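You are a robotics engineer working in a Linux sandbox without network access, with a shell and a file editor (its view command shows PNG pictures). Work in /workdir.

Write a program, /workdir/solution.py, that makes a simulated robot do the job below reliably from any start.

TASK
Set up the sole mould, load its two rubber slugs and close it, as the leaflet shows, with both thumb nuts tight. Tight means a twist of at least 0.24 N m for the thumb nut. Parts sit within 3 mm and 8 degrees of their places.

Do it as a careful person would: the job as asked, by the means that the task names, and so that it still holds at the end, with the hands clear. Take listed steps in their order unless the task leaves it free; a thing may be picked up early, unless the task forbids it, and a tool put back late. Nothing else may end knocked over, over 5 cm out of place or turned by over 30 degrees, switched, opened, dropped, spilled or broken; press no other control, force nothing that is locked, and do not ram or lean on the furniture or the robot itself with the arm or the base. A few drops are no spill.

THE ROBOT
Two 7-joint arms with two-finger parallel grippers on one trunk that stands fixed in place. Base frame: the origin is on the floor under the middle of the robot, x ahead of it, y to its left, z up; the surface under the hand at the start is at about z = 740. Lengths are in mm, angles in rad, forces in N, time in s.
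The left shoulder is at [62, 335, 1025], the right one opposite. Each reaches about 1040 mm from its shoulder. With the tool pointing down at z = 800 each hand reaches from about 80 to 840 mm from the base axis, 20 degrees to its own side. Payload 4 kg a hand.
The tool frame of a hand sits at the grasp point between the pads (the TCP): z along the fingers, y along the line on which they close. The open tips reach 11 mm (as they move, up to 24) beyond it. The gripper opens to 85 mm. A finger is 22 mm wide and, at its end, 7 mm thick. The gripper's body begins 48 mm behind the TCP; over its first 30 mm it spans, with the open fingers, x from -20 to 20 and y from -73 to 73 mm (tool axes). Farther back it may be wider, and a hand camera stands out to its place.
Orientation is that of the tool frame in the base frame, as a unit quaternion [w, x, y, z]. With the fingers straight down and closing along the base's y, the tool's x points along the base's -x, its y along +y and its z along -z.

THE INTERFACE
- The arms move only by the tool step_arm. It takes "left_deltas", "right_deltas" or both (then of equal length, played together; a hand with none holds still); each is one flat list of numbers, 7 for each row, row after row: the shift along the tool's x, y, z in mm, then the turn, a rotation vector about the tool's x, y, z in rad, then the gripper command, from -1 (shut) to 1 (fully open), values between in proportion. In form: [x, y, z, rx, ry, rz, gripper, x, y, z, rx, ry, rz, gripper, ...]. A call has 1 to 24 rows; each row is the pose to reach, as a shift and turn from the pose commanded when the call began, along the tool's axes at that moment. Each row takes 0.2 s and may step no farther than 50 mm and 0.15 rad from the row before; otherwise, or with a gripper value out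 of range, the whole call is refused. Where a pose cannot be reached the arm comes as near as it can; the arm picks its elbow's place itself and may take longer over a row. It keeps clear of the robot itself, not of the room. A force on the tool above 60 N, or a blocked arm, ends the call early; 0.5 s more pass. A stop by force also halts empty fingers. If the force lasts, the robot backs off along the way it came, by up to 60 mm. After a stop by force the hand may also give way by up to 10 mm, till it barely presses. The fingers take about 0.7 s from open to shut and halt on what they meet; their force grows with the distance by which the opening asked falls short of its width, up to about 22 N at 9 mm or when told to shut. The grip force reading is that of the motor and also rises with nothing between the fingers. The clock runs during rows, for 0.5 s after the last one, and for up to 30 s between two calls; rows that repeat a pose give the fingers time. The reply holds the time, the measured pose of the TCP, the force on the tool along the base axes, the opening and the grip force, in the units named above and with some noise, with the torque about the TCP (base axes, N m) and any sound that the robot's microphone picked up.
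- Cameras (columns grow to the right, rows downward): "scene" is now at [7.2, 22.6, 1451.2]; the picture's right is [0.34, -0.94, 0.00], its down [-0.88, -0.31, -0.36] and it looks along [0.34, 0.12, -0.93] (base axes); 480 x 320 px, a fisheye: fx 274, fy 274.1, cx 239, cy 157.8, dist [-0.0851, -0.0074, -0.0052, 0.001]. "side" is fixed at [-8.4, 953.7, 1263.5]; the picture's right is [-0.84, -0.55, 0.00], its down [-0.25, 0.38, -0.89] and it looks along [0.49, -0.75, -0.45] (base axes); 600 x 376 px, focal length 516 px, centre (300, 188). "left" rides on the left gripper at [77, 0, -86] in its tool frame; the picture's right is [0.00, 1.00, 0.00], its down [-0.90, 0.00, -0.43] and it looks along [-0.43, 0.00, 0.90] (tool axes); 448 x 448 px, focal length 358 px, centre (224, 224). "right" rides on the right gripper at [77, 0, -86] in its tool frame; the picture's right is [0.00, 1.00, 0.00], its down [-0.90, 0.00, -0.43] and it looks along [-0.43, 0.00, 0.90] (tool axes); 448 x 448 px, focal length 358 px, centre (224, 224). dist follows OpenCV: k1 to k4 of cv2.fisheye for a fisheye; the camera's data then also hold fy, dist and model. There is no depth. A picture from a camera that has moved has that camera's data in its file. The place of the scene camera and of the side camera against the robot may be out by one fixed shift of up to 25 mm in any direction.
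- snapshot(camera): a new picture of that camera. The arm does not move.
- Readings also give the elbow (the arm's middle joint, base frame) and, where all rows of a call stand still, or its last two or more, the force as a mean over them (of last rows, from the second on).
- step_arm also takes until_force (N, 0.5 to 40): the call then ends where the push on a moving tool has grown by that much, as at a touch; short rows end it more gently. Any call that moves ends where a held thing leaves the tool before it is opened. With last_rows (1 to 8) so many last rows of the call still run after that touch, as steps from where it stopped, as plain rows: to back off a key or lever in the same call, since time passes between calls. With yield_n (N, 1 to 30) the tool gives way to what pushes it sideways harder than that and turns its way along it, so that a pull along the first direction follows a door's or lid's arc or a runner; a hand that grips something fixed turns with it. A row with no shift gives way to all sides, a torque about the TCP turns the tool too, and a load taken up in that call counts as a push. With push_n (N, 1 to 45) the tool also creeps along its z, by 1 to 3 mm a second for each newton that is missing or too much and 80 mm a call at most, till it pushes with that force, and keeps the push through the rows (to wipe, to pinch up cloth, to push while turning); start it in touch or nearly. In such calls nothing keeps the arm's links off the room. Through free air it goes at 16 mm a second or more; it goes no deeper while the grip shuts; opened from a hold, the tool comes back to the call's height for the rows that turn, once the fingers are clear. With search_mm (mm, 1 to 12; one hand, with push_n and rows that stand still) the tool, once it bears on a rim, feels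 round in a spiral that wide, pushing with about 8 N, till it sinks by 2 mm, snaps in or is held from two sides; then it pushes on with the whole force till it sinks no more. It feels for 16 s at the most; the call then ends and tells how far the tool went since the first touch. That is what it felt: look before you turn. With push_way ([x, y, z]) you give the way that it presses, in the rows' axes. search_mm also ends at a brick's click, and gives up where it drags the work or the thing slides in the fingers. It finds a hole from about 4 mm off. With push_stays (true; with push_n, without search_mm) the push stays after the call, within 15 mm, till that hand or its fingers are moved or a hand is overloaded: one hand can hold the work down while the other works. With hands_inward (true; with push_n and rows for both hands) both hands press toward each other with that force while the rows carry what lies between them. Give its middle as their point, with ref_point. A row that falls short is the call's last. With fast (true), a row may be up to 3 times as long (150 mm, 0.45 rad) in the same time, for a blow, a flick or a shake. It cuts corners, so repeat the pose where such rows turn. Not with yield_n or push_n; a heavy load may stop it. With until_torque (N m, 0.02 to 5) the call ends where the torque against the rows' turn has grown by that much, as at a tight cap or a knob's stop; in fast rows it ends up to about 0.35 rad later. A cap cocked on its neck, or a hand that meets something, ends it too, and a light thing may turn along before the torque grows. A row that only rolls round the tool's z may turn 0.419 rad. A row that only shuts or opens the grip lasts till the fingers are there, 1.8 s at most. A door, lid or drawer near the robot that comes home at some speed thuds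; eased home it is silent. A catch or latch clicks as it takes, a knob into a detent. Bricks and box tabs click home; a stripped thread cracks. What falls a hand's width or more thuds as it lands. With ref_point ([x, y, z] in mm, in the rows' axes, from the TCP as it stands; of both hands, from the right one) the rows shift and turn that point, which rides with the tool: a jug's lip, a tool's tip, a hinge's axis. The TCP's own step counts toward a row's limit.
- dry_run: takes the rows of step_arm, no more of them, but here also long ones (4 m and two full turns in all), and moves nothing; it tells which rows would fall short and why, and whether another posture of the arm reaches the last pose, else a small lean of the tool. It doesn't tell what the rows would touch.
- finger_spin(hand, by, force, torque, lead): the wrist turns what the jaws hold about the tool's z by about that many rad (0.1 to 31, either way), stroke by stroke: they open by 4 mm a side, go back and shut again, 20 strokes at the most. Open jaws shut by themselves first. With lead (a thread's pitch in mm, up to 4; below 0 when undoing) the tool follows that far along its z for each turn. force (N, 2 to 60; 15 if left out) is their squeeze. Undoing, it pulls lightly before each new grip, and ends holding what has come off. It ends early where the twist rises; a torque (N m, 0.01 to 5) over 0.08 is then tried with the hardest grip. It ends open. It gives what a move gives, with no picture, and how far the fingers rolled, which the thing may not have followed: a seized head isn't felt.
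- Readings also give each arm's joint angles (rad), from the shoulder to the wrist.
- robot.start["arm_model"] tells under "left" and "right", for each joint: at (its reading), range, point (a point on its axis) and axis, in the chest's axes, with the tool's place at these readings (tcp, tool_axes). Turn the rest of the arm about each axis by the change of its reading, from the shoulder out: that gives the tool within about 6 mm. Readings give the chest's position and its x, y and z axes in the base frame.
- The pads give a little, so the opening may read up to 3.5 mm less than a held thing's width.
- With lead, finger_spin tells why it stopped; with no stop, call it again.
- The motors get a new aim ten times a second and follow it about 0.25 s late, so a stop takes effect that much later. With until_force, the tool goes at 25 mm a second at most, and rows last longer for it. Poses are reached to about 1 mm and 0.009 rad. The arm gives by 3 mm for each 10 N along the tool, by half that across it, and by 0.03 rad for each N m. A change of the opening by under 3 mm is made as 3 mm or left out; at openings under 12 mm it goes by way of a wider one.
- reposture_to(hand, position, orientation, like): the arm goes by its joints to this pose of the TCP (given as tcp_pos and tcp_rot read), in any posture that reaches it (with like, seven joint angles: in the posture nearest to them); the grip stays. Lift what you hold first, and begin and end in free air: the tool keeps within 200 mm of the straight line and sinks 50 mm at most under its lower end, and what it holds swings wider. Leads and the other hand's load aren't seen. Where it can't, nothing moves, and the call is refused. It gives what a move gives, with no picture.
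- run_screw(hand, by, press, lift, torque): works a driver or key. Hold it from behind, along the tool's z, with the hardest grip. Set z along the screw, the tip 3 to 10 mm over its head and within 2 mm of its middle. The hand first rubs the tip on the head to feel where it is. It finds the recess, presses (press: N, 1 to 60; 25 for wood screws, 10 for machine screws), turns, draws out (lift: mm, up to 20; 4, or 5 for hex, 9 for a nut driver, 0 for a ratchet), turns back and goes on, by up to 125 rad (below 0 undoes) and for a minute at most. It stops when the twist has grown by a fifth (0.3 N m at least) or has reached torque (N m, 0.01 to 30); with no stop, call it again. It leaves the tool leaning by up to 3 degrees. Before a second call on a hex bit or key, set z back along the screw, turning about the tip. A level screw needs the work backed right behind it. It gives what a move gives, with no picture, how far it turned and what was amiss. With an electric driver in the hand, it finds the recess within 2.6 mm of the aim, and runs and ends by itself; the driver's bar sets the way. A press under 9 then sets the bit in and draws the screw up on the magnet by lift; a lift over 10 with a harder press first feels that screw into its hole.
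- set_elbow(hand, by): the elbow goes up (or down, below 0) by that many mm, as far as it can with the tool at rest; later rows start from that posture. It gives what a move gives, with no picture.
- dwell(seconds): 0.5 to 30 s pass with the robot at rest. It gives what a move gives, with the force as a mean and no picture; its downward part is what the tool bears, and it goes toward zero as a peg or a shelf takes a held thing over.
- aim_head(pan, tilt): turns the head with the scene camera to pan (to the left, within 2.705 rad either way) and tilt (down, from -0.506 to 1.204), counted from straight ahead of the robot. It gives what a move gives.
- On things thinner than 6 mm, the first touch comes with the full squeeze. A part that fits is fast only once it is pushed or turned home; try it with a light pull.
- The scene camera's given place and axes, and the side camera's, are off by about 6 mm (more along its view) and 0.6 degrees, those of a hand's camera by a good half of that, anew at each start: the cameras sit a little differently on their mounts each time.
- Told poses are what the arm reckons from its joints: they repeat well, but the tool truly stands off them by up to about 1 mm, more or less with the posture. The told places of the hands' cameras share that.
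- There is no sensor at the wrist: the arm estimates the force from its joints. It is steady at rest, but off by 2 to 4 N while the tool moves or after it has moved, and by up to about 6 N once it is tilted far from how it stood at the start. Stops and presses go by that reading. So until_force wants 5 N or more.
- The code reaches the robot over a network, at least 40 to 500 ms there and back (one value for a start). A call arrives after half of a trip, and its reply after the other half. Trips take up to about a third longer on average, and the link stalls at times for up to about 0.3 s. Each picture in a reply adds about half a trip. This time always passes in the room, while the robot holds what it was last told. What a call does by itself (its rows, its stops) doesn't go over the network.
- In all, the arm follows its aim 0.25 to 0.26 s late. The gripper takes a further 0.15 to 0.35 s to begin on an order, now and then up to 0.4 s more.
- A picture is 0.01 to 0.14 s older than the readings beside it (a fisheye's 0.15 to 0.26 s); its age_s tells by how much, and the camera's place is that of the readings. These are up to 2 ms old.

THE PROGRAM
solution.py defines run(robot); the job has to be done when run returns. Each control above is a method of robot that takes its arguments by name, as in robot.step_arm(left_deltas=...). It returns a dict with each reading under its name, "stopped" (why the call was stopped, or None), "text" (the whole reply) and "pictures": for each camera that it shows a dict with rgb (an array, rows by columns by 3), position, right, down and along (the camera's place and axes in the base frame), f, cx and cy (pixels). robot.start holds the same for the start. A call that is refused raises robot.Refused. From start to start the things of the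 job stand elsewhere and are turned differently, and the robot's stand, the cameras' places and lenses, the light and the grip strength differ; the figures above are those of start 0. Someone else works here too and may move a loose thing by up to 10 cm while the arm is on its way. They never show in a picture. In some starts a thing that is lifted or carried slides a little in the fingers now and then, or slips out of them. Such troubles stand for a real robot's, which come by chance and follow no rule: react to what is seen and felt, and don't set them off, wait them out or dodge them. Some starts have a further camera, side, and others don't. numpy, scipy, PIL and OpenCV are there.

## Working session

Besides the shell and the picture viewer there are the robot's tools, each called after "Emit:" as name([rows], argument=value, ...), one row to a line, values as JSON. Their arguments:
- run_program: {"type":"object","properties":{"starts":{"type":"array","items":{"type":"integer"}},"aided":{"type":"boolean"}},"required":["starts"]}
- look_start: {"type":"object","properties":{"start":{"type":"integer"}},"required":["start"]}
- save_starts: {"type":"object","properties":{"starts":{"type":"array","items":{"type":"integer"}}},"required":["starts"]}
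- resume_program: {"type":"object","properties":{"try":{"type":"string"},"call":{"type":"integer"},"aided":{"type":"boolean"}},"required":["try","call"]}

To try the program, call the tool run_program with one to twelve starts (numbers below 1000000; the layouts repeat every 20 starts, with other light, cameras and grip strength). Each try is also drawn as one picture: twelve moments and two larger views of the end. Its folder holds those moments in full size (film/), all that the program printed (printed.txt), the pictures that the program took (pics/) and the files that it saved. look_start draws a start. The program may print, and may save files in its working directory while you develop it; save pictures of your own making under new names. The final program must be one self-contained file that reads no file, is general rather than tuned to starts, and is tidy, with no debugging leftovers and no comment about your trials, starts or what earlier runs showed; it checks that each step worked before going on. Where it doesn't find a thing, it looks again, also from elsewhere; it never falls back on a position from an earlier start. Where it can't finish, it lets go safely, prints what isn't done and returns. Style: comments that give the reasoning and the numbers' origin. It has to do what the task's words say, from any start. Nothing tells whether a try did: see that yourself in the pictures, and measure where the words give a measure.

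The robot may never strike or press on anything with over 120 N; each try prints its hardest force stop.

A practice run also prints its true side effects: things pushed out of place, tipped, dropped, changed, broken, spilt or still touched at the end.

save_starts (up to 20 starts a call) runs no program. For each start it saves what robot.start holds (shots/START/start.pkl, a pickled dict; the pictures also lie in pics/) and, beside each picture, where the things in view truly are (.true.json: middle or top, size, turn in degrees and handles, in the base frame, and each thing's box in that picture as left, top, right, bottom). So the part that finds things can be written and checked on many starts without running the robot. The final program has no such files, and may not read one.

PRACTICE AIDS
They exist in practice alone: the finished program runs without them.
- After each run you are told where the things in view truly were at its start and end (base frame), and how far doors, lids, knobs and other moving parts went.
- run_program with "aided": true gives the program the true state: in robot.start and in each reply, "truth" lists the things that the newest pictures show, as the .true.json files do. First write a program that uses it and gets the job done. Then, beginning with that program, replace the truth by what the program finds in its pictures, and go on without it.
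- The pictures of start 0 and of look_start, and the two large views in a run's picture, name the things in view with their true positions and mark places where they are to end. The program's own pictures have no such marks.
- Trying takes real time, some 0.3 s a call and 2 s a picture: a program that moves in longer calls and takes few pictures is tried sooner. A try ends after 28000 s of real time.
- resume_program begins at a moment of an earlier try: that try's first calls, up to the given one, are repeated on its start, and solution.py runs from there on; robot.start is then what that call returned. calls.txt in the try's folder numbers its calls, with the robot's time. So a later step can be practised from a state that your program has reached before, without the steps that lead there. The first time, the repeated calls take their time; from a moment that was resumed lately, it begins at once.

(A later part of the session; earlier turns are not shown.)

```bash
cd /workdir; cat src/c_vision.py
```

```text
# ----------------------------------------------------------------------------
# Matching models to hand-camera pictures
# ----------------------------------------------------------------------------
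TABLE = 740.0

# A material's colour is a stretch in the plane of log(red / green) and
# log(blue / green), after the table's green has been brought to TABLE_GREEN:
# its two ends, its width, and the range of its green level. Metals run from
# pale in a highlight to deep in the shade.
TABLE_GREEN = (-0.24, -0.205, 140)
COLOURS = {
    "stripe": ((0.7, -0.08), (1.0, -0.1), 0.12, (15, 200)),
    "red": ((0.7, -0.2), (1.3, -0.3), 0.15, (8, 200)),
    "blue": ((-0.35, 0.45), (-0.7, 0.9), 0.15, (10, 220)),
    "brass": ((0.08, -0.5), (0.24, -1.2), 0.10, (20, 400)),
    "copper": ((0.27, -0.33), (0.65, -0.85), 0.07, (25, 400)),
    "wood": ((0.15, -0.24), (0.20, -0.36), 0.05, (40, 240)),
    "rubber": ((0.09, -0.09), (0.17, -0.18), 0.04, (50, 240)),
    "silver": ((-0.07, -0.01), (0.0, 0.01), 0.035, (70, 400)),
    "black": ((-0.04, 0.0), (0.0, 0.03), 0.03, (15, 110)),
    "steel": ((-0.12, -0.08), (0.0, 0.03), 0.05, (30, 400)),
    "table": ((-0.27, -0.25), (-0.18, -0.15), 0.05, (40, 240)),
}
RANDOM = np.random.default_rng(0)
BINS = 8  # edges are sorted by direction, 22.5 degrees to a bin


def tip(width):
    """How far the fingertips stand beyond the TCP: each swings on a 57 mm link."""
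    return 24.3 - 57 + np.sqrt(57 ** 2 - ((width - 12) / 2) ** 2)


def finger_solids(width):
    """Pads, their backs and the links, in tool axes, measured in pictures of the hand."""
    y, z = width / 2, tip(width)
    solids = []
    for side in (-1, 1):
        links = [(y, z - 37.5), (y + 16, z - 37.5), (y + 33, z - 44), (68, -90), (6, -80)]
        solids += [block((-11, 11), (side * y, side * (y + 7.5)), (z - 37.5, z)),
                   block((-7.5, 7.5), (side * (y + 7.5), side * (y + 14)), (z - 37.5, z - 6)),
                   Solid([(x, side * b, c) for b, c in links for x in ((-15, 15) if c > z - 40 else (-20, 20))])]
    return solids


def pad_edges(width):
    """The clearest lines of the two pads, as rows of edges in tool axes."""
    z0, z1, rows = tip(width) - 37.5, tip(width), []
    lines = [((11, 1.4, z0 + 3), (11, 1.4, z1 - 2)), ((11, 6.55, z0 + 3), (11, 6.55, z1 - 2)),
             ((11, 2.4, z0), (11, 5.6, z0)), ((-6, 0, z1), (6, 0, z1)), ((-8, 0, z0), (8, 0, z0)),
             ((-11, 0, z0 + 3), (-11, 0, z1 - 5))]
    for (one, other), side in itertools.product(lines, (-1, 1)):
        points = (np.linspace(one, other, 8) + (0, width / 2, 0)) * (1, side, 1)
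        rows += [np.r_[point, unit(points[-1] - points[0]), -UP, -UP, 0] for point in points]
    return np.array(rows)


def colour_gains(images):
    """Gains that bring the table, the one large green thing in view, to its standard colour."""
    pixels = np.vstack([image[::4, ::4].reshape(-1, 3) for image in images]).astype(float) + 1
    red, green, blue = pixels[(pixels[:, 1] > 1.1 * pixels[:, [0, 2]].max(1)) & (pixels[:, 1] > 50)].T
    standard = np.exp([TABLE_GREEN[0], 0, TABLE_GREEN[1]]) * TABLE_GREEN[2]
    return standard / np.median(green) / (np.median(red / green), 1, np.median(blue / green))


class View:
    """One picture of a hand camera. Its hand holds the camera's mount error and colour gains."""

    def __init__(self, picture, hand):
        self.picture = picture
        axes = Rotation.from_matrix(np.transpose([picture["right"], picture["down"], picture["along"]]))
        self.told = pose(picture["position"], axes.as_matrix())
        self.hand, self.tool, self.width = hand, hand.pose.copy(), hand.width
        self.image, self.f = np.asarray(picture["rgb"]), picture["f"]
        self.centre = np.array([picture["cx"], picture["cy"]]) - 0.5
        self.limit = np.array(self.image.shape[1::-1]) - 1
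        self.colours = {}
        self.find_edges()
        self.clear()

    @property
    def pose(self):
        return self.told @ self.hand.mount

    def find_edges(self):
        """Thin colour edges to a fraction of a pixel and, by direction, the nearest one to each pixel."""
        image = cv2.GaussianBlur(self.image.astype(np.float32), (0, 0), 0.7)
        gx, gy = cv2.Scharr(image, -1, 1, 0) / 32, cv2.Scharr(image, -1, 0, 1) / 32
        xx, yy, xy = dot(gx, gx), dot(gy, gy), 2 * dot(gx, gy)
        strength = np.sqrt((xx + yy + np.hypot(xx - yy, xy)) / 2)
        a, b = cv2.GaussianBlur(xx - yy, (0, 0), 1), cv2.GaussianBlur(xy, (0, 0), 1)
        steady, angle = np.sqrt(np.hypot(a, b)), np.arctan2(b, a) / 2
        v, u = np.indices(strength.shape, np.float32)
        nx, ny = np.cos(angle), np.sin(angle)
        far_back, back, ahead, far_ahead = [cv2.remap(strength, u + s * nx, v + s * ny, cv2.INTER_LINEAR)
                                            for s in (-2.5, -1, 1, 2.5)]
        # The median is the grain. The rim of a soft shadow is a ramp, not a ridge.
        floor = 1.8 * np.median(steady) + 0.012 * image.mean(2)
        on = (strength > back) & (strength >= ahead) & (steady > floor)
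        on &= strength - np.minimum(far_back, far_ahead) > 0.7 * floor
        _, labels, stats, _ = cv2.connectedComponentsWithStats(on.astype(np.uint8))
        on &= stats[labels, cv2.CC_STAT_AREA] >= 4
        s = (ahead - back) / (2 * np.maximum(2 * strength - back - ahead, 1e-6))
        exact = np.dstack([u + s * nx, v + s * ny])
        self.nearest = np.full((BINS, *on.shape, 2), 127, np.int8)  # the way there, in 1/8 px
        for i in range(BINS):
            chosen = on & (np.cos(2 * (angle - i * np.pi / BINS)) > np.cos(2 * np.pi / BINS))
            if chosen.any():
                _, labels = cv2.distanceTransformWithLabels((~chosen).astype(np.uint8), cv2.DIST_L2, 5,
                                                            labelType=cv2.DIST_LABEL_PIXEL)
                way = exact[chosen][labels - 1] - np.dstack([u, v])
                self.nearest[i] = np.clip(np.round(8 * way), -127, 127)

    def colour(self, name):
        """How well each pixel fits a material, from 0 to 1."""
        if name not in self.colours:
            one, other, width, (dark, bright) = COLOURS[name]
            image = cv2.GaussianBlur(self.image.astype(np.float32), (0, 0), 1.2) * self.hand.gains
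            logs = np.log(image + 6)
            off, stretch = logs[..., ::2] - logs[..., 1:2] - one, np.subtract(other, one)
            off -= np.clip(off @ stretch / (stretch @ stretch), 0, 1)[..., None] * stretch
            fits = np.exp(-dot(off, off) / (2 * width ** 2)) * (image[..., 1] > dark) * (image[..., 1] < bright)
            self.colours[name] = fits.astype(np.float16)
        return self.colours[name]

    def clear(self):
        """Forget all that was drawn into the view but the fingers."""
        self.depth = np.full(self.image.shape[:2], 5000, np.float32)
        self.draw(finger_solids(self.width), self.tool, 1.0)

    def draw(self, solids, T, grow=0.0):
        """Enter solids in the depth map, which tells what is hidden behind them."""
        M = inv(T) @ self.pose
        for solid in solids:
            corners = apply(inv(M), solid.corners)
            pixels = corners[:, :2] / np.maximum(corners[:, 2:], 1) * self.f + self.centre
            u0, v0 = np.clip(pixels.min(0) - 4, 0, self.limit).astype(int)
            u1, v1 = np.clip(pixels.max(0) + 4, 0, self.limit).astype(int)
            if u0 < u1 and v0 < v1 and corners[:, 2].max() > 1:
                v, u = np.mgrid[v0:v1 + 1:2, u0:u1 + 1:2] + 0.5
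                rays = np.dstack([(np.dstack([u, v]) - self.centre) / self.f, np.ones(u.shape)])
                enter, leave = solid.span(M[:3, 3], rays @ M[:3, :3].T, grow)
                hits = np.where((enter < leave) & (enter > 0), enter, 5000).repeat(2, 0).repeat(2, 1)
                window = self.depth[v0:v1 + 1, u0:u1 + 1]
                np.minimum(window, hits[:window.shape[0], :window.shape[1]], out=window)

    def pixels(self, points):
        """For points in the camera's axes: place in the picture, nearest pixel, and whether in sight."""
        exact = points[..., :2] / np.maximum(points[..., 2:], 1) * self.f + self.centre
        whole = np.clip(np.rint(exact), 0, self.limit).astype(int)
        u, v = whole[..., 0], whole[..., 1]
        seen = (u > 2) & (v > 2) & (u < self.limit[0] - 2) & (v < self.limit[1] - 2) & (points[..., 2] > 30)
        return exact, whole, seen & (self.depth[v, u] > points[..., 2] - 3)

    def sees(self, points):
        return self.pixels(apply(inv(self.pose), points))[2]

    def match(self, edges, poses):
        """Compare model edges with the picture's, for many poses at once.

        For each pose and edge: whether it is in sight, the distance to the
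        nearest edge of the same direction and the part of it across the edge
        (pixels), the point, and how the edge moves in the picture as that
        point moves (camera axes).
        """
        M = inv(self.pose) @ poses
        turned = M[:, :3, :3].transpose(0, 2, 1)
        points, ways = edges[:, :3] @ turned + M[:, None, :3, 3], edges[:, 3:6] @ turned
        eye = -(turned @ M[:, :3, 3:])[..., 0]
        facing = ((eye @ edges[:, 6:9].T > dot(edges[:, :3], edges[:, 6:9]))
                  | (eye @ edges[:, 9:12].T > dot(edges[:, :3], edges[:, 9:12])))
        across = np.cross(points, ways)
        barrel = edges[:, 12] > 0
        if barrel.any():
            # The line of sight grazes a barrel a little short of its widest.
            radius, aside, way = edges[barrel, 12:], across[:, barrel], ways[:, barrel]
            near = np.minimum(radius / np.maximum(norm(aside), 1e-6)[..., None], 1)
            points[:, barrel] += radius * (unit(aside) * np.sqrt(1 - near ** 2) + np.cross(unit(aside), way) * near)
            across[:, barrel] = np.cross(points[:, barrel], way)
            facing[:, barrel] = near[..., 0] < 0.3
        across /= np.maximum(norm(across[..., :2]), 1e-6)[..., None]
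        exact, whole, seen = self.pixels(points)
        bins = np.rint(np.arctan2(across[..., 1], across[..., 0]) * BINS / np.pi).astype(int) % BINS
        way = self.nearest[bins, whole[..., 1], whole[..., 0]] / 8 + whole - exact
        miss = dot(way, across[..., :2])
        distance = np.sqrt(miss ** 2 + 0.3 * np.maximum(dot(way, way) - miss ** 2 - 0.5, 0))
        return facing & seen, distance, miss, points, across * self.f / np.maximum(points[..., 2:], 1)

    def tint(self, shape, skin, poses):
        """Summed colour fit and count of the skin points that face upwards and are in sight.

        Metal sides mirror the green table, so only upper faces show a part's own colour.
        """
        M = inv(self.pose) @ poses
        turned = M[:, :3, :3].transpose(0, 2, 1)
        points = skin[:, :3] @ turned + M[:, None, :3, 3]
        _, whole, seen = self.pixels(points)
        seen &= (poses[:, 2, :3] @ skin[:, 3:].T > 0.7) & (dot(skin[:, 3:] @ turned, unit(points)) < -0.3)
        return (self.colour(shape.colour)[whole[..., 1], whole[..., 0]] * seen).sum(1, dtype=float), seen.sum(1)


def unhidden(shape, T, view):
    """The edges that the thing does not hide from this view by itself."""
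    edges = shape.edges
    ways = apply(inv(T), view.pose[:3, 3]) - edges[:, :3]
    free = np.ones(len(edges), bool)
    for solid in shape.solids:
        enter, leave = solid.span(edges[:, :3], unit(ways), -0.6)
        free &= (enter > leave) | (leave < 3) | ((edges[:, 12] > 0) & (enter < 0))
    return edges[free]


def agreement(distance, scale):
    return 1 / (1 + (distance / scale) ** 2) ** 2


def pull(view, edges, poses, scale):
    """One view's share of a least-squares step.

    Returns weights, misses, and their slopes against a move of the thing
    (base axes, about its middle) and against a move of the camera (its axes).
    """
    seen, distance, miss, points, slope = view.match(edges, poses)
    # Neighbouring edge points share their errors: a view counts as some 40 readings.
    weight = seen * agreement(distance, scale) / scale ** 2 * 40 / np.maximum(seen.sum(1, keepdims=True), 40)
    middle = apply(inv(view.pose), poses[:, None, :3, 3])
    to_base = view.pose[:3, :3].T
    moved = np.concatenate([slope @ to_base, np.radians(np.cross(points - middle, slope)) @ to_base], -1)
    return weight, miss, moved, points, slope


def stepped(poses, steps):
    out = poses.copy()
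    out[:, :3, 3] += steps[:, :3]
    out[:, :3, :3] = spin(steps[:, 3:]) @ poses[:, :3, :3]
    return out


def offsets(poses, others):
    return np.hstack([poses[:, :3, 3] - others[:, :3, 3],
                      rotvec(poses[:, :3, :3] @ others[:, :3, :3].transpose(0, 2, 1))])


def stiffness(give, axes=np.eye(3)):
    """The weight of what is known beforehand: give is its spread in x, y, z and about them."""
    frame = np.kron(np.eye(2), axes)
    return frame @ np.diag(1 / np.square(give, dtype=float)) @ frame.T


def fit(views, edges, poses, known, scales, anchors=None):
    """Draw poses onto the pictures' edges, reaching less far (in pixels) at each step."""
    anchors = poses if anchors is None else anchors
    for scale in scales:
        lhs, rhs = known, offsets(anchors, poses) @ known
        for view, some in zip(views, edges):
            weight, miss, moved, _, _ = pull(view, some, poses, scale)
            weighted = (moved * weight[..., None]).transpose(0, 2, 1)
            lhs, rhs = lhs + weighted @ moved, rhs + (weighted @ miss[..., None])[..., 0]
        poses = stepped(poses, np.linalg.solve(lhs, rhs[..., None])[..., 0])
    return poses


def rate(shape, views, edges, skin, poses, scale):
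    """Share of a thing's edges that the pictures show, and share of its skin with the right colour."""
    hits = count = tinted = area = 0
    for view, some in zip(views, edges):
        seen, distance = view.match(some, poses)[:2]
        hits, count = hits + (seen * agreement(distance, scale)).sum(1), count + seen.sum(1)
        a, b = view.tint(shape, skin, poses)
        tinted, area = tinted + a, area + b
    return hits / np.maximum(count, 0.2 * len(edges[0]) + 1), tinted / np.maximum(area, 1)


def thinned(rows, n):
    return rows[RANDOM.permutation(len(rows))[:n]]


def scatter(T, n, spread, axes=np.eye(3)):
    """T itself and n - 1 random poses round it."""
    steps = (RANDOM.normal(size=(n, 6)) * spread) @ np.kron(np.eye(2), axes).T
    steps[0] = 0
    return stepped(np.repeat(T[None], n, axis=0), steps)


def best_of(shape, views, seeds, known, anchors=None, scale=1.8):
    """Let many guesses settle on a sample of the edges, and keep the best."""
    up = seeds[0, 2, :3]
    edges = [thinned(shape.edges[np.maximum(shape.edges[:, 6:9] @ up, shape.edges[:, 9:12] @ up) > -0.8], 130)]
    edges, skin = edges * len(views), thinned(shape.skin[shape.skin[:, 3:] @ up > 0.3], 80)
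    poses = fit(views, edges, seeds, known, (8, 6, 4, 3, 2, 2), anchors)
    outline, tint = rate(shape, views, edges, skin, poses, scale)
    return poses[np.argmax(outline * (0.3 + tint))]


def refine(shape, views, T, known, anchor=None, scale=1.8):
    """The exact pose near T, with the ratings of its outline and its colour."""
    edges = [unhidden(shape, T, view) for view in views]
    poses = fit(views, edges, T[None], known, np.array([1.7, 1.1, 0.8, 0.6, 0.6]) * scale,
                None if anchor is None else anchor[None])
    outline, tint = rate(shape, views, edges, shape.skin, poses, scale)
    return poses[0], outline[0], tint[0]
```

```bash
cd /workdir; cat src/d_scene.py
```

```text
# ----------------------------------------------------------------------------
# What stands where
# ----------------------------------------------------------------------------
PARTS = (LID, SILVER, RED, TOE, HEEL, INSERT, NUT, SLUG, COLLAR, GUIDE_PIN, CORE_PIN)
TABLE_AREA = ((120, -620), (1000, 900))  # all that the hands can reach or sweep
FLAT = stiffness((20, 20, 0.05, 0.02, 0.02, 20))
FREE = stiffness((15, 15, 3, 10, 10, 20))
ON_SIDE, UPSIDE_DOWN = turn(y=90), turn(x=180)


class Thing:
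    def __init__(self, shape, T, score=1.0):
        self.shape, self.pose, self.score = shape, T, score

    @property
    def place(self):
        return self.pose[:3, 3]

    def contains(self, points):
        local = apply(inv(self.pose), points)
        return any((local @ solid.planes[:, :3].T + solid.planes[:, 3] < 0).all(1).any()
                   for solid in self.shape.solids)

    def overlaps(self, other):
        return any(a.contains(apply(b.pose, [solid.corners.mean(0) for solid in b.shape.solids]))
                   for a, b in ((self, other), (other, self)))


class Relief:
    """The height of the table and the given things over a grid."""

    def __init__(self, things, area=TABLE_AREA, step=3.0):
        self.low, self.step = np.array(area[0], float), step
        self.grid = np.dstack(np.meshgrid(*[np.arange(a, b, step) for a, b in zip(*area)], indexing="ij"))
        self.height = np.full(self.grid.shape[:2], TABLE, np.float32)
        self.widened = {}
        for thing in things:
            for solid in thing.shape.solids:
                corners = apply(thing.pose, solid.corners)
                window = tuple(slice(a.min(), a.max() + 1) for a in self.cells(corners))
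                above = np.insert(self.grid[window], 2, 2000, axis=2)
                enter, leave = solid.span(apply(inv(thing.pose), above), -thing.pose[2, :3])
                self.height[window] = np.maximum(self.height[window], np.where(enter < leave, 2000 - enter, 0))

    def cells(self, points):
        index = np.clip(np.rint((points[..., :2] - self.low) / self.step), 0, np.array(self.height.shape) - 1)
        return index[..., 0].astype(int), index[..., 1].astype(int)

    def disc(self, radius):
        return cv2.getStructuringElement(cv2.MORPH_ELLIPSE, (2 * int(round(radius / self.step)) + 1,) * 2)

    def under(self, points, margin=0):
        """The greatest height within margin of each point."""
        if margin not in self.widened:
            self.widened[margin] = cv2.dilate(self.height, self.disc(margin))
        return self.widened[margin][self.cells(points)]

    def headroom(self, poses, points, margin):
        """For each pose, the least height over the relief of some points that ride on it."""
        points = points @ poses[:, :3, :3].transpose(0, 2, 1) + poses[:, None, :3, 3]
        return (points[..., 2] - self.under(points, margin)).min(1)

    def floor(self):
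        """The heights without what is too narrow to lie on, such as pins and racks."""
        return cv2.morphologyEx(self.height, cv2.MORPH_OPEN, self.disc(16))


def around(point, radius):
    return np.maximum(point[:2] - radius, TABLE_AREA[0]), np.minimum(point[:2] + radius, TABLE_AREA[1])


def rests(shape):
    """The ways in which a thing may be found lying."""
    if shape is NUT:
        return np.eye(4), ON_SIDE, UPSIDE_DOWN
    return (np.eye(4), ON_SIDE) if shape.repeats == 0 else (np.eye(4),)


def shown(view, thing):
    """The share of a thing that a view has in sight."""
    points = apply(thing.pose, thing.shape.edges[::3, :3])
    return view.sees(points[points[:, 2] >= np.median(points[:, 2]) - 0.5]).mean()


def best_views(views, thing, count=4):
    worth = [shown(view, thing) / norm(view.told[:3, 3] - thing.place) for view in views]
    return [views[i] for i in np.argsort(worth)[::-1][:count] if worth[i] > 0.3 * max(worth)]


def colour_map(colour, views, points):
    """How well a grid of points shows a colour; near views count most."""
    total, count = np.zeros((2, *points.shape[:2]), np.float32)
    for view in views:
        local = apply(inv(view.pose), points)
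        _, whole, seen = view.pixels(local)
        weight = seen * (250 / np.maximum(norm(local), 100)) ** 2
        total += weight * view.colour(colour)[whole[..., 1], whole[..., 0]]
        count += weight
    return total / np.maximum(count, 0.3)


def guesses(shape, rest, views, relief, free):
    """Likely poses on the free cells of a relief: where a map of the thing's colour fits its plan.

    Polished steel has no colour of its own and is sought by its edges instead.
    """
    skin = apply(rest, shape.skin[shape.skin[:, 3:] @ rest[2, :3] > 0.7, :3])
    level = relief.floor() + shape.depth(rest)
    period = shape.repeats if abs(rest[2, 2]) > 0.5 else 180
    reach = norm(skin[:, :2]).max()
    yaws = np.arange(0, max(period, 1), np.clip(400 / reach, 4, 30))
    maps = np.zeros((len(yaws), *level.shape), np.float32)
    if shape.colour == "steel":
        edges = [thinned(shape.edges[shape.edges[:, 12] > 0], 16)] * len(views)
        poses = np.tile(np.eye(4), (free.sum(), 1, 1))
        poses[:, :3, 3] = np.c_[relief.grid[free], level[free]]
        for one, yaw in zip(maps, yaws):
            poses[:, :3, :3] = (turn(z=yaw) @ rest)[:3, :3]
            one[free] = rate(shape, views, edges, shape.skin[:0], poses, 5)[0]
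    else:
        colour = free * colour_map(shape.colour, views, np.dstack([relief.grid, level + skin[:, 2].mean()]))
        half = int(reach / relief.step) + 4
        for one, yaw in zip(maps, yaws):
            inside = np.zeros((2 * half + 1,) * 2, np.float32)
            inside[tuple((np.rint(apply(turn(z=yaw), skin)[:, :2] / relief.step).astype(int) + half).T)] = 1
            inside = cv2.morphologyEx(inside, cv2.MORPH_CLOSE, relief.disc(shape.step * 0.6))
            beside = cv2.dilate(inside, relief.disc(10)) - cv2.dilate(inside, relief.disc(4))
            one[:] = cv2.filter2D(colour, -1, inside / inside.sum() - 0.7 * beside / beside.sum())
    best = maps.max(0)
    peaks = np.argwhere((best == cv2.dilate(best, relief.disc(np.clip(reach / 2, 6, 20)))) & (best > 0.12))
    peaks = sorted(map(tuple, peaks), key=lambda cell: -best[cell])[:4 if shape.repeats else 10]
    return [shift(*relief.grid[cell], level[cell]) @ turn(z=yaws[maps[:, cell[0], cell[1]].argmax()]) @ rest
            for cell in peaks]


def score(outline, tint):
    return outline * min(1.0, 0.25 + 1.5 * tint)


def levelled(T):
    """The nearest pose with the thing's own z upright, upside down or level."""
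    axis = T[:3, 2]
    aim = UP * np.sign(axis[2]) if abs(axis[2]) > 0.64 else unit(axis * (1, 1, 0))
    return pose(T[:3, 3], spin(swing(axis, aim)) @ T[:3, :3])


def settle(shape, views, guess, others):
    """Search round a rough pose for a thing that rests on the table or on the others.

    Height and lean show poorly in a picture, but a thing must have support:
    it lies flat on one of the levels under it or leans across a step.
    """
    ground = Relief(others, around(guess[:3, 3], shape.radius + 45), 1.5)
    points = np.vstack([shape.edges[:, :3], shape.skin[:, :3]])
    flat, n, slack = levelled(guess), 24 if shape.repeats == 0 else 80, 2 + shape.radius / 15
    near = norm(ground.grid - guess[:2, 3]) < shape.radius + 4
    found = []

    def seeds_round(T, count, tilt):
        seeds = scatter(T, count, (slack, slack, 0, tilt, tilt, 6))
        if shape.repeats == 360 or (abs(flat[2, 2]) < 0.5 and shape in (GUIDE_PIN, NUT)):
            seeds[1::2, :3, :3] = spin([0, 0, 180]) @ seeds[1::2, :3, :3]
        return seeds

    levels, cells = np.unique(np.r_[ground.floor()[near], ground.height[near]].round(1), return_counts=True)
    for level in levels[cells > 0.08 * cells.sum()]:
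        seeds = seeds_round(raised(flat, level + shape.depth(flat) - flat[2, 3]), n, 0)
        T, *ratings = refine(shape, views, best_of(shape, views, seeds, FLAT), FLAT)
        # A standing pin may be in a hole; all else needs its middle over the level and nothing higher under it.
        in_hole = shape in (CORE_PIN, GUIDE_PIN) and abs(T[2, 2]) > 0.5
        sunk = 0 if in_hole else np.percentile(ground.under(apply(T, points)), 85) - level
        fault = max(sunk, level - ground.under(T[:3, 3], int(shape.radius / 4) + 1))
        found.append(Thing(shape, T, score(*ratings) + 0.04 - 0.02 * max(fault, 0)))
    if np.ptp(ground.height[near]) > 2:
        seeds = np.r_[guess[None], seeds_round(flat, 4 * n, 6 if shape.radius > 60 else 22)]
        seeds[:, 2, 3] -= ground.headroom(seeds, points, 0)
        T, *ratings = refine(shape, views, best_of(shape, views, seeds, FREE), FREE)
        afloat, sunk = ground.headroom(T[None], points, 2)[0], -ground.headroom(T[None], 0.85 * points, 0)[0]
        found.append(Thing(shape, T, score(*ratings) - 0.02 * max(afloat - 1, sunk - 1, 0)))
    return max(found, key=lambda thing: thing.score)


def sighting(view, edges, T, known, error):
    """A pose in the camera's axes and the root of its weight; error adds what the picture cannot tell."""
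    weight, _, moved = [a[0] for a in pull(view, edges, T[None], 0.7)[:3]]
    spread = np.linalg.inv(moved.T * weight @ moved + known) + np.diag(np.repeat(error, 3)) ** 2
    return view, inv(view.pose) @ T, np.linalg.inv(np.linalg.cholesky(spread))


def sight_pads(hand, views):
    """Where the hand's own open fingers stand from its camera. In the mean of many pictures only they are sharp."""
    view = View({**views[-1].picture, "rgb": np.mean([view.image for view in views], axis=0)}, hand)
    view.tool, view.depth[:] = views[-1].tool, 5000
    edges, known = pad_edges(np.mean([view.width for view in views])), stiffness((5, 5, 5, 0.3, 0.3, 0.3))
    poses = fit([view], [edges], scatter(view.tool, 400, (4, 4, 4, 0, 0, 0)), known, (8, 6, 4, 3, 2, 1.5, 1, 1))
    T = poses[agreement(view.match(edges, poses)[1], 1.5).mean(1).argmax()]
    hand.pads = sighting(view, edges, T, known, (0.1, 0.3))
    hand.mount = inv(view.told) @ view.tool @ inv(hand.pads[1])


def calibrate(hands, views, fixtures):
    """Solve for the cameras' seats on their mounts together with the places of some fixtures.

    A mount is out by some 3 mm and 0.35 degrees. The pads fix it near the
    fingers. Farther off, each picture tells where a fixture stands from the
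    camera, and pictures from different sides agree only if the mount is right.
    """
    loose, sightings = stiffness((8, 8, 8, 0.7, 0.7, 2)), []
    for (i, thing), view in itertools.product(enumerate(fixtures), views):
        if shown(view, thing) > 0.7:
            seeds = scatter(thing.pose, 40, (4, 4, 2, 0, 0, 0.5))
            T, outline, _ = refine(thing.shape, [view], best_of(thing.shape, [view], seeds, loose), loose)
            if outline > 0.45:
                sightings.append((i, *sighting(view, unhidden(thing.shape, T, view), T, loose, (0.7, 0.1))))

    def unpack(x):
        steps = np.zeros((len(fixtures), 6))
        steps[:, [0, 1, 5]] = x[12:].reshape(-1, 3)
        return ({hand: pose(row[:3], spin(row[3:])) for hand, row in zip(hands, x[:12].reshape(2, 6))},
                stepped(np.array([thing.pose for thing in fixtures]), steps))

    def misses(x):
        mounts, poses = unpack(x)
        pairs = [(poses[i], *rest) for i, *rest in sightings] + [(hand.pads[0].tool, *hand.pads) for hand in hands]
        return np.concatenate([x[:12] / np.tile([4, 4, 4, 0.3, 0.3, 0.3], 2), x[12:] / 20] + [
            root @ offsets((view.told @ mounts[view.hand] @ seen)[None], T[None])[0] for T, view, seen, root in pairs])

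    x = np.concatenate([np.r_[hand.mount[:3, 3], rotvec(hand.mount[:3, :3])] for hand in hands] + [np.zeros(3 * len(fixtures))])
    mounts, poses = unpack(least_squares(misses, x, loss="cauchy", f_scale=2).x)
    for hand in hands:
        hand.mount = mounts[hand]
    for thing, T in zip(fixtures, poses):
        thing.pose = T
    return sightings  #DEV


class Scene:
    def __init__(self):
        self.fixtures = []  # base, mats, racks, leaflet
        self.fitted = {}    # for each filled seat, its part
        self.loose = []
        self.rim = None     # the table's edges, as lines with outward normals

    def things(self, without=None):
        return [thing for thing in (*self.fixtures, *self.fitted.values(), *self.loose) if thing is not without]

    def fixture(self, shape):
        return next((thing for thing in self.fixtures if thing.shape is shape), None)

    def draw(self, views, things):
        for view in views:
            view.clear()
            for thing in things:
                if thing.shape is not MAT:
                    view.draw(thing.shape.solids, thing.pose)

    def on_table(self, points, margin=0):
        return (points[..., :2] @ self.rim[:, :2].T + self.rim[:, 2] < -margin).all(-1)

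    def find_fixtures(self, hands, views):
        """Find the base by its stripe, then the rest of the station round it."""
        def search(shape, guess, spread, n):
            near = best_views(views, Thing(shape, guess), 7)
            if not near:
                return Thing(shape, guess, 0.0)
            skin = thinned(shape.skin[shape.skin[:, 5] > 0.7], 100)
            # A long edge fits at many places along it, so each direction is then searched by itself.
            for x, y, yaw in ((spread, spread, 4), (2.4 * spread, 1, 0.3), (1, spread / 2, 1)):
                seeds = scatter(guess, 10 * n, (x, y, 0, 0, 0, yaw), guess[:3, :3])
                tinted, area = np.sum([view.tint(shape, skin, seeds) for view in near], axis=0)
                seeds = np.r_[guess[None], seeds[np.argsort(-tinted / (area + 20))[:n]], seeds[1:n]]
                guess = best_of(shape, near, seeds, FLAT, scale=3)
            T, *ratings = refine(shape, near, guess, FLAT, scale=3)
            return Thing(shape, T, score(*ratings))

        def beside(shape, x, y, z):
            return raised(self.mould(), TABLE - self.mould()[2, 3]) @ shift(x, y, z) @ pose(shape.origin)

        self.draw(views, [])
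        relief = Relief([])
        green = colour_map("table", views, np.dstack([relief.grid, relief.height])) > 0.5
        green = cv2.morphologyEx(green.astype(np.uint8), cv2.MORPH_OPEN, relief.disc(12)) > 0
        self.rim = ConvexHull(relief.grid[green]).equations
        found = [search(BASE, guess @ flip, 8, 15) for flip in (np.eye(4), shift(y=-120) @ turn(z=180))
                 for guess in guesses(BASE, np.eye(4), views, relief, ~green)]
        self.fixtures = sorted((thing for thing in found if thing.score > 0.5), key=lambda thing: -thing.score)[:1]
        if not self.fixtures:
            raise Trouble("the mould's base is not in sight")
        # The station keeps its plan; these places, in the mould's axes, are only where each search begins.
        self.fixtures += [search(shape, beside(shape, 290, y, 9), 8, 40) for shape, y in ((CORE_RACK, 30), (GUIDE_RACK, 85))]
        calibrate(hands, views, self.fixtures)
        mats = [search(MAT, beside(MAT, x, -40, 0), 15, 50) for x in (-290, 290)]
        rest = Thing(LID_REST, mats[0].pose @ shift(0, 85, 8))
        self.fixtures += [*mats, rest, search(LEAFLET, beside(LEAFLET, 25, 160, 0), 25, 100)]

    def sharpen(self, hands, views):
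        """With pictures from all sides, the cameras' mounts and the fixtures come out to about 1 mm."""
        self.draw(views, [self.fixture(LEAFLET)])
        calibrate(hands, views, self.fixtures[:3])
        for thing in self.fixtures:
            if thing.shape in (MAT, LEAFLET):
                thing.pose = refine(thing.shape, best_views(views, thing, 8), thing.pose, FLAT, scale=2.5)[0]
        self.fixture(LID_REST).pose = self.fixture(MAT).pose @ shift(0, 85, 8)

    def mould(self):
        """The axes in which the parts are drawn."""
        return self.fixture(BASE).pose @ pose(-BASE.origin)

    def racked_pins(self):
        """Where guide pins would stand in the racks; pictures have to confirm them."""
        return [Thing(GUIDE_PIN, rack.pose @ shift(x, y, GUIDE_PIN.origin[2] - rack.shape.origin[2]))
                for rack in self.fixtures if rack.shape is GUIDE_RACK for x, y in RACK_HOLES]

    def discover(self, views, shapes, area=TABLE_AREA):
        """Add the things of these shapes that the views show in an area."""
        self.draw(views, self.things())
        # Parts of like colour and size compete for the same patch; large ones go first.
        for (colour, _), alike in itertools.groupby(shapes, lambda shape: (shape.colour, shape.repeats == 0)):
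            relief = Relief(self.things(), area)
            taken = self.things() + [Thing(HANDLE, thing.pose) for thing in self.things() if thing.shape is LID]
            taken = [thing for thing in taken if thing.shape.colour == colour or thing.shape is LEAFLET]
            free = (Relief(taken, area).under(relief.grid, 4) == TABLE) & self.on_table(relief.grid)
            found = []
            for shape in alike:
                for rest in rests(shape):
                    for guess in guesses(shape, rest, views, relief, free):
                        near = best_views(views, Thing(shape, guess))
                        if near:
                            found.append(settle(shape, near, guess, self.things()))
            for thing in sorted(found, key=lambda thing: -thing.score):
                if self.on_table(thing.place, 5) and not any(map(thing.overlaps, self.loose)):
                    note('cand', thing, views=best_views(views, thing)[:2], quiet=thing.score < 0.4)  #DEV
                    if thing.score > 0.5:
                        self.loose.append(thing)
                        for view in views:
                            view.draw(thing.shape.solids, thing.pose)
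```

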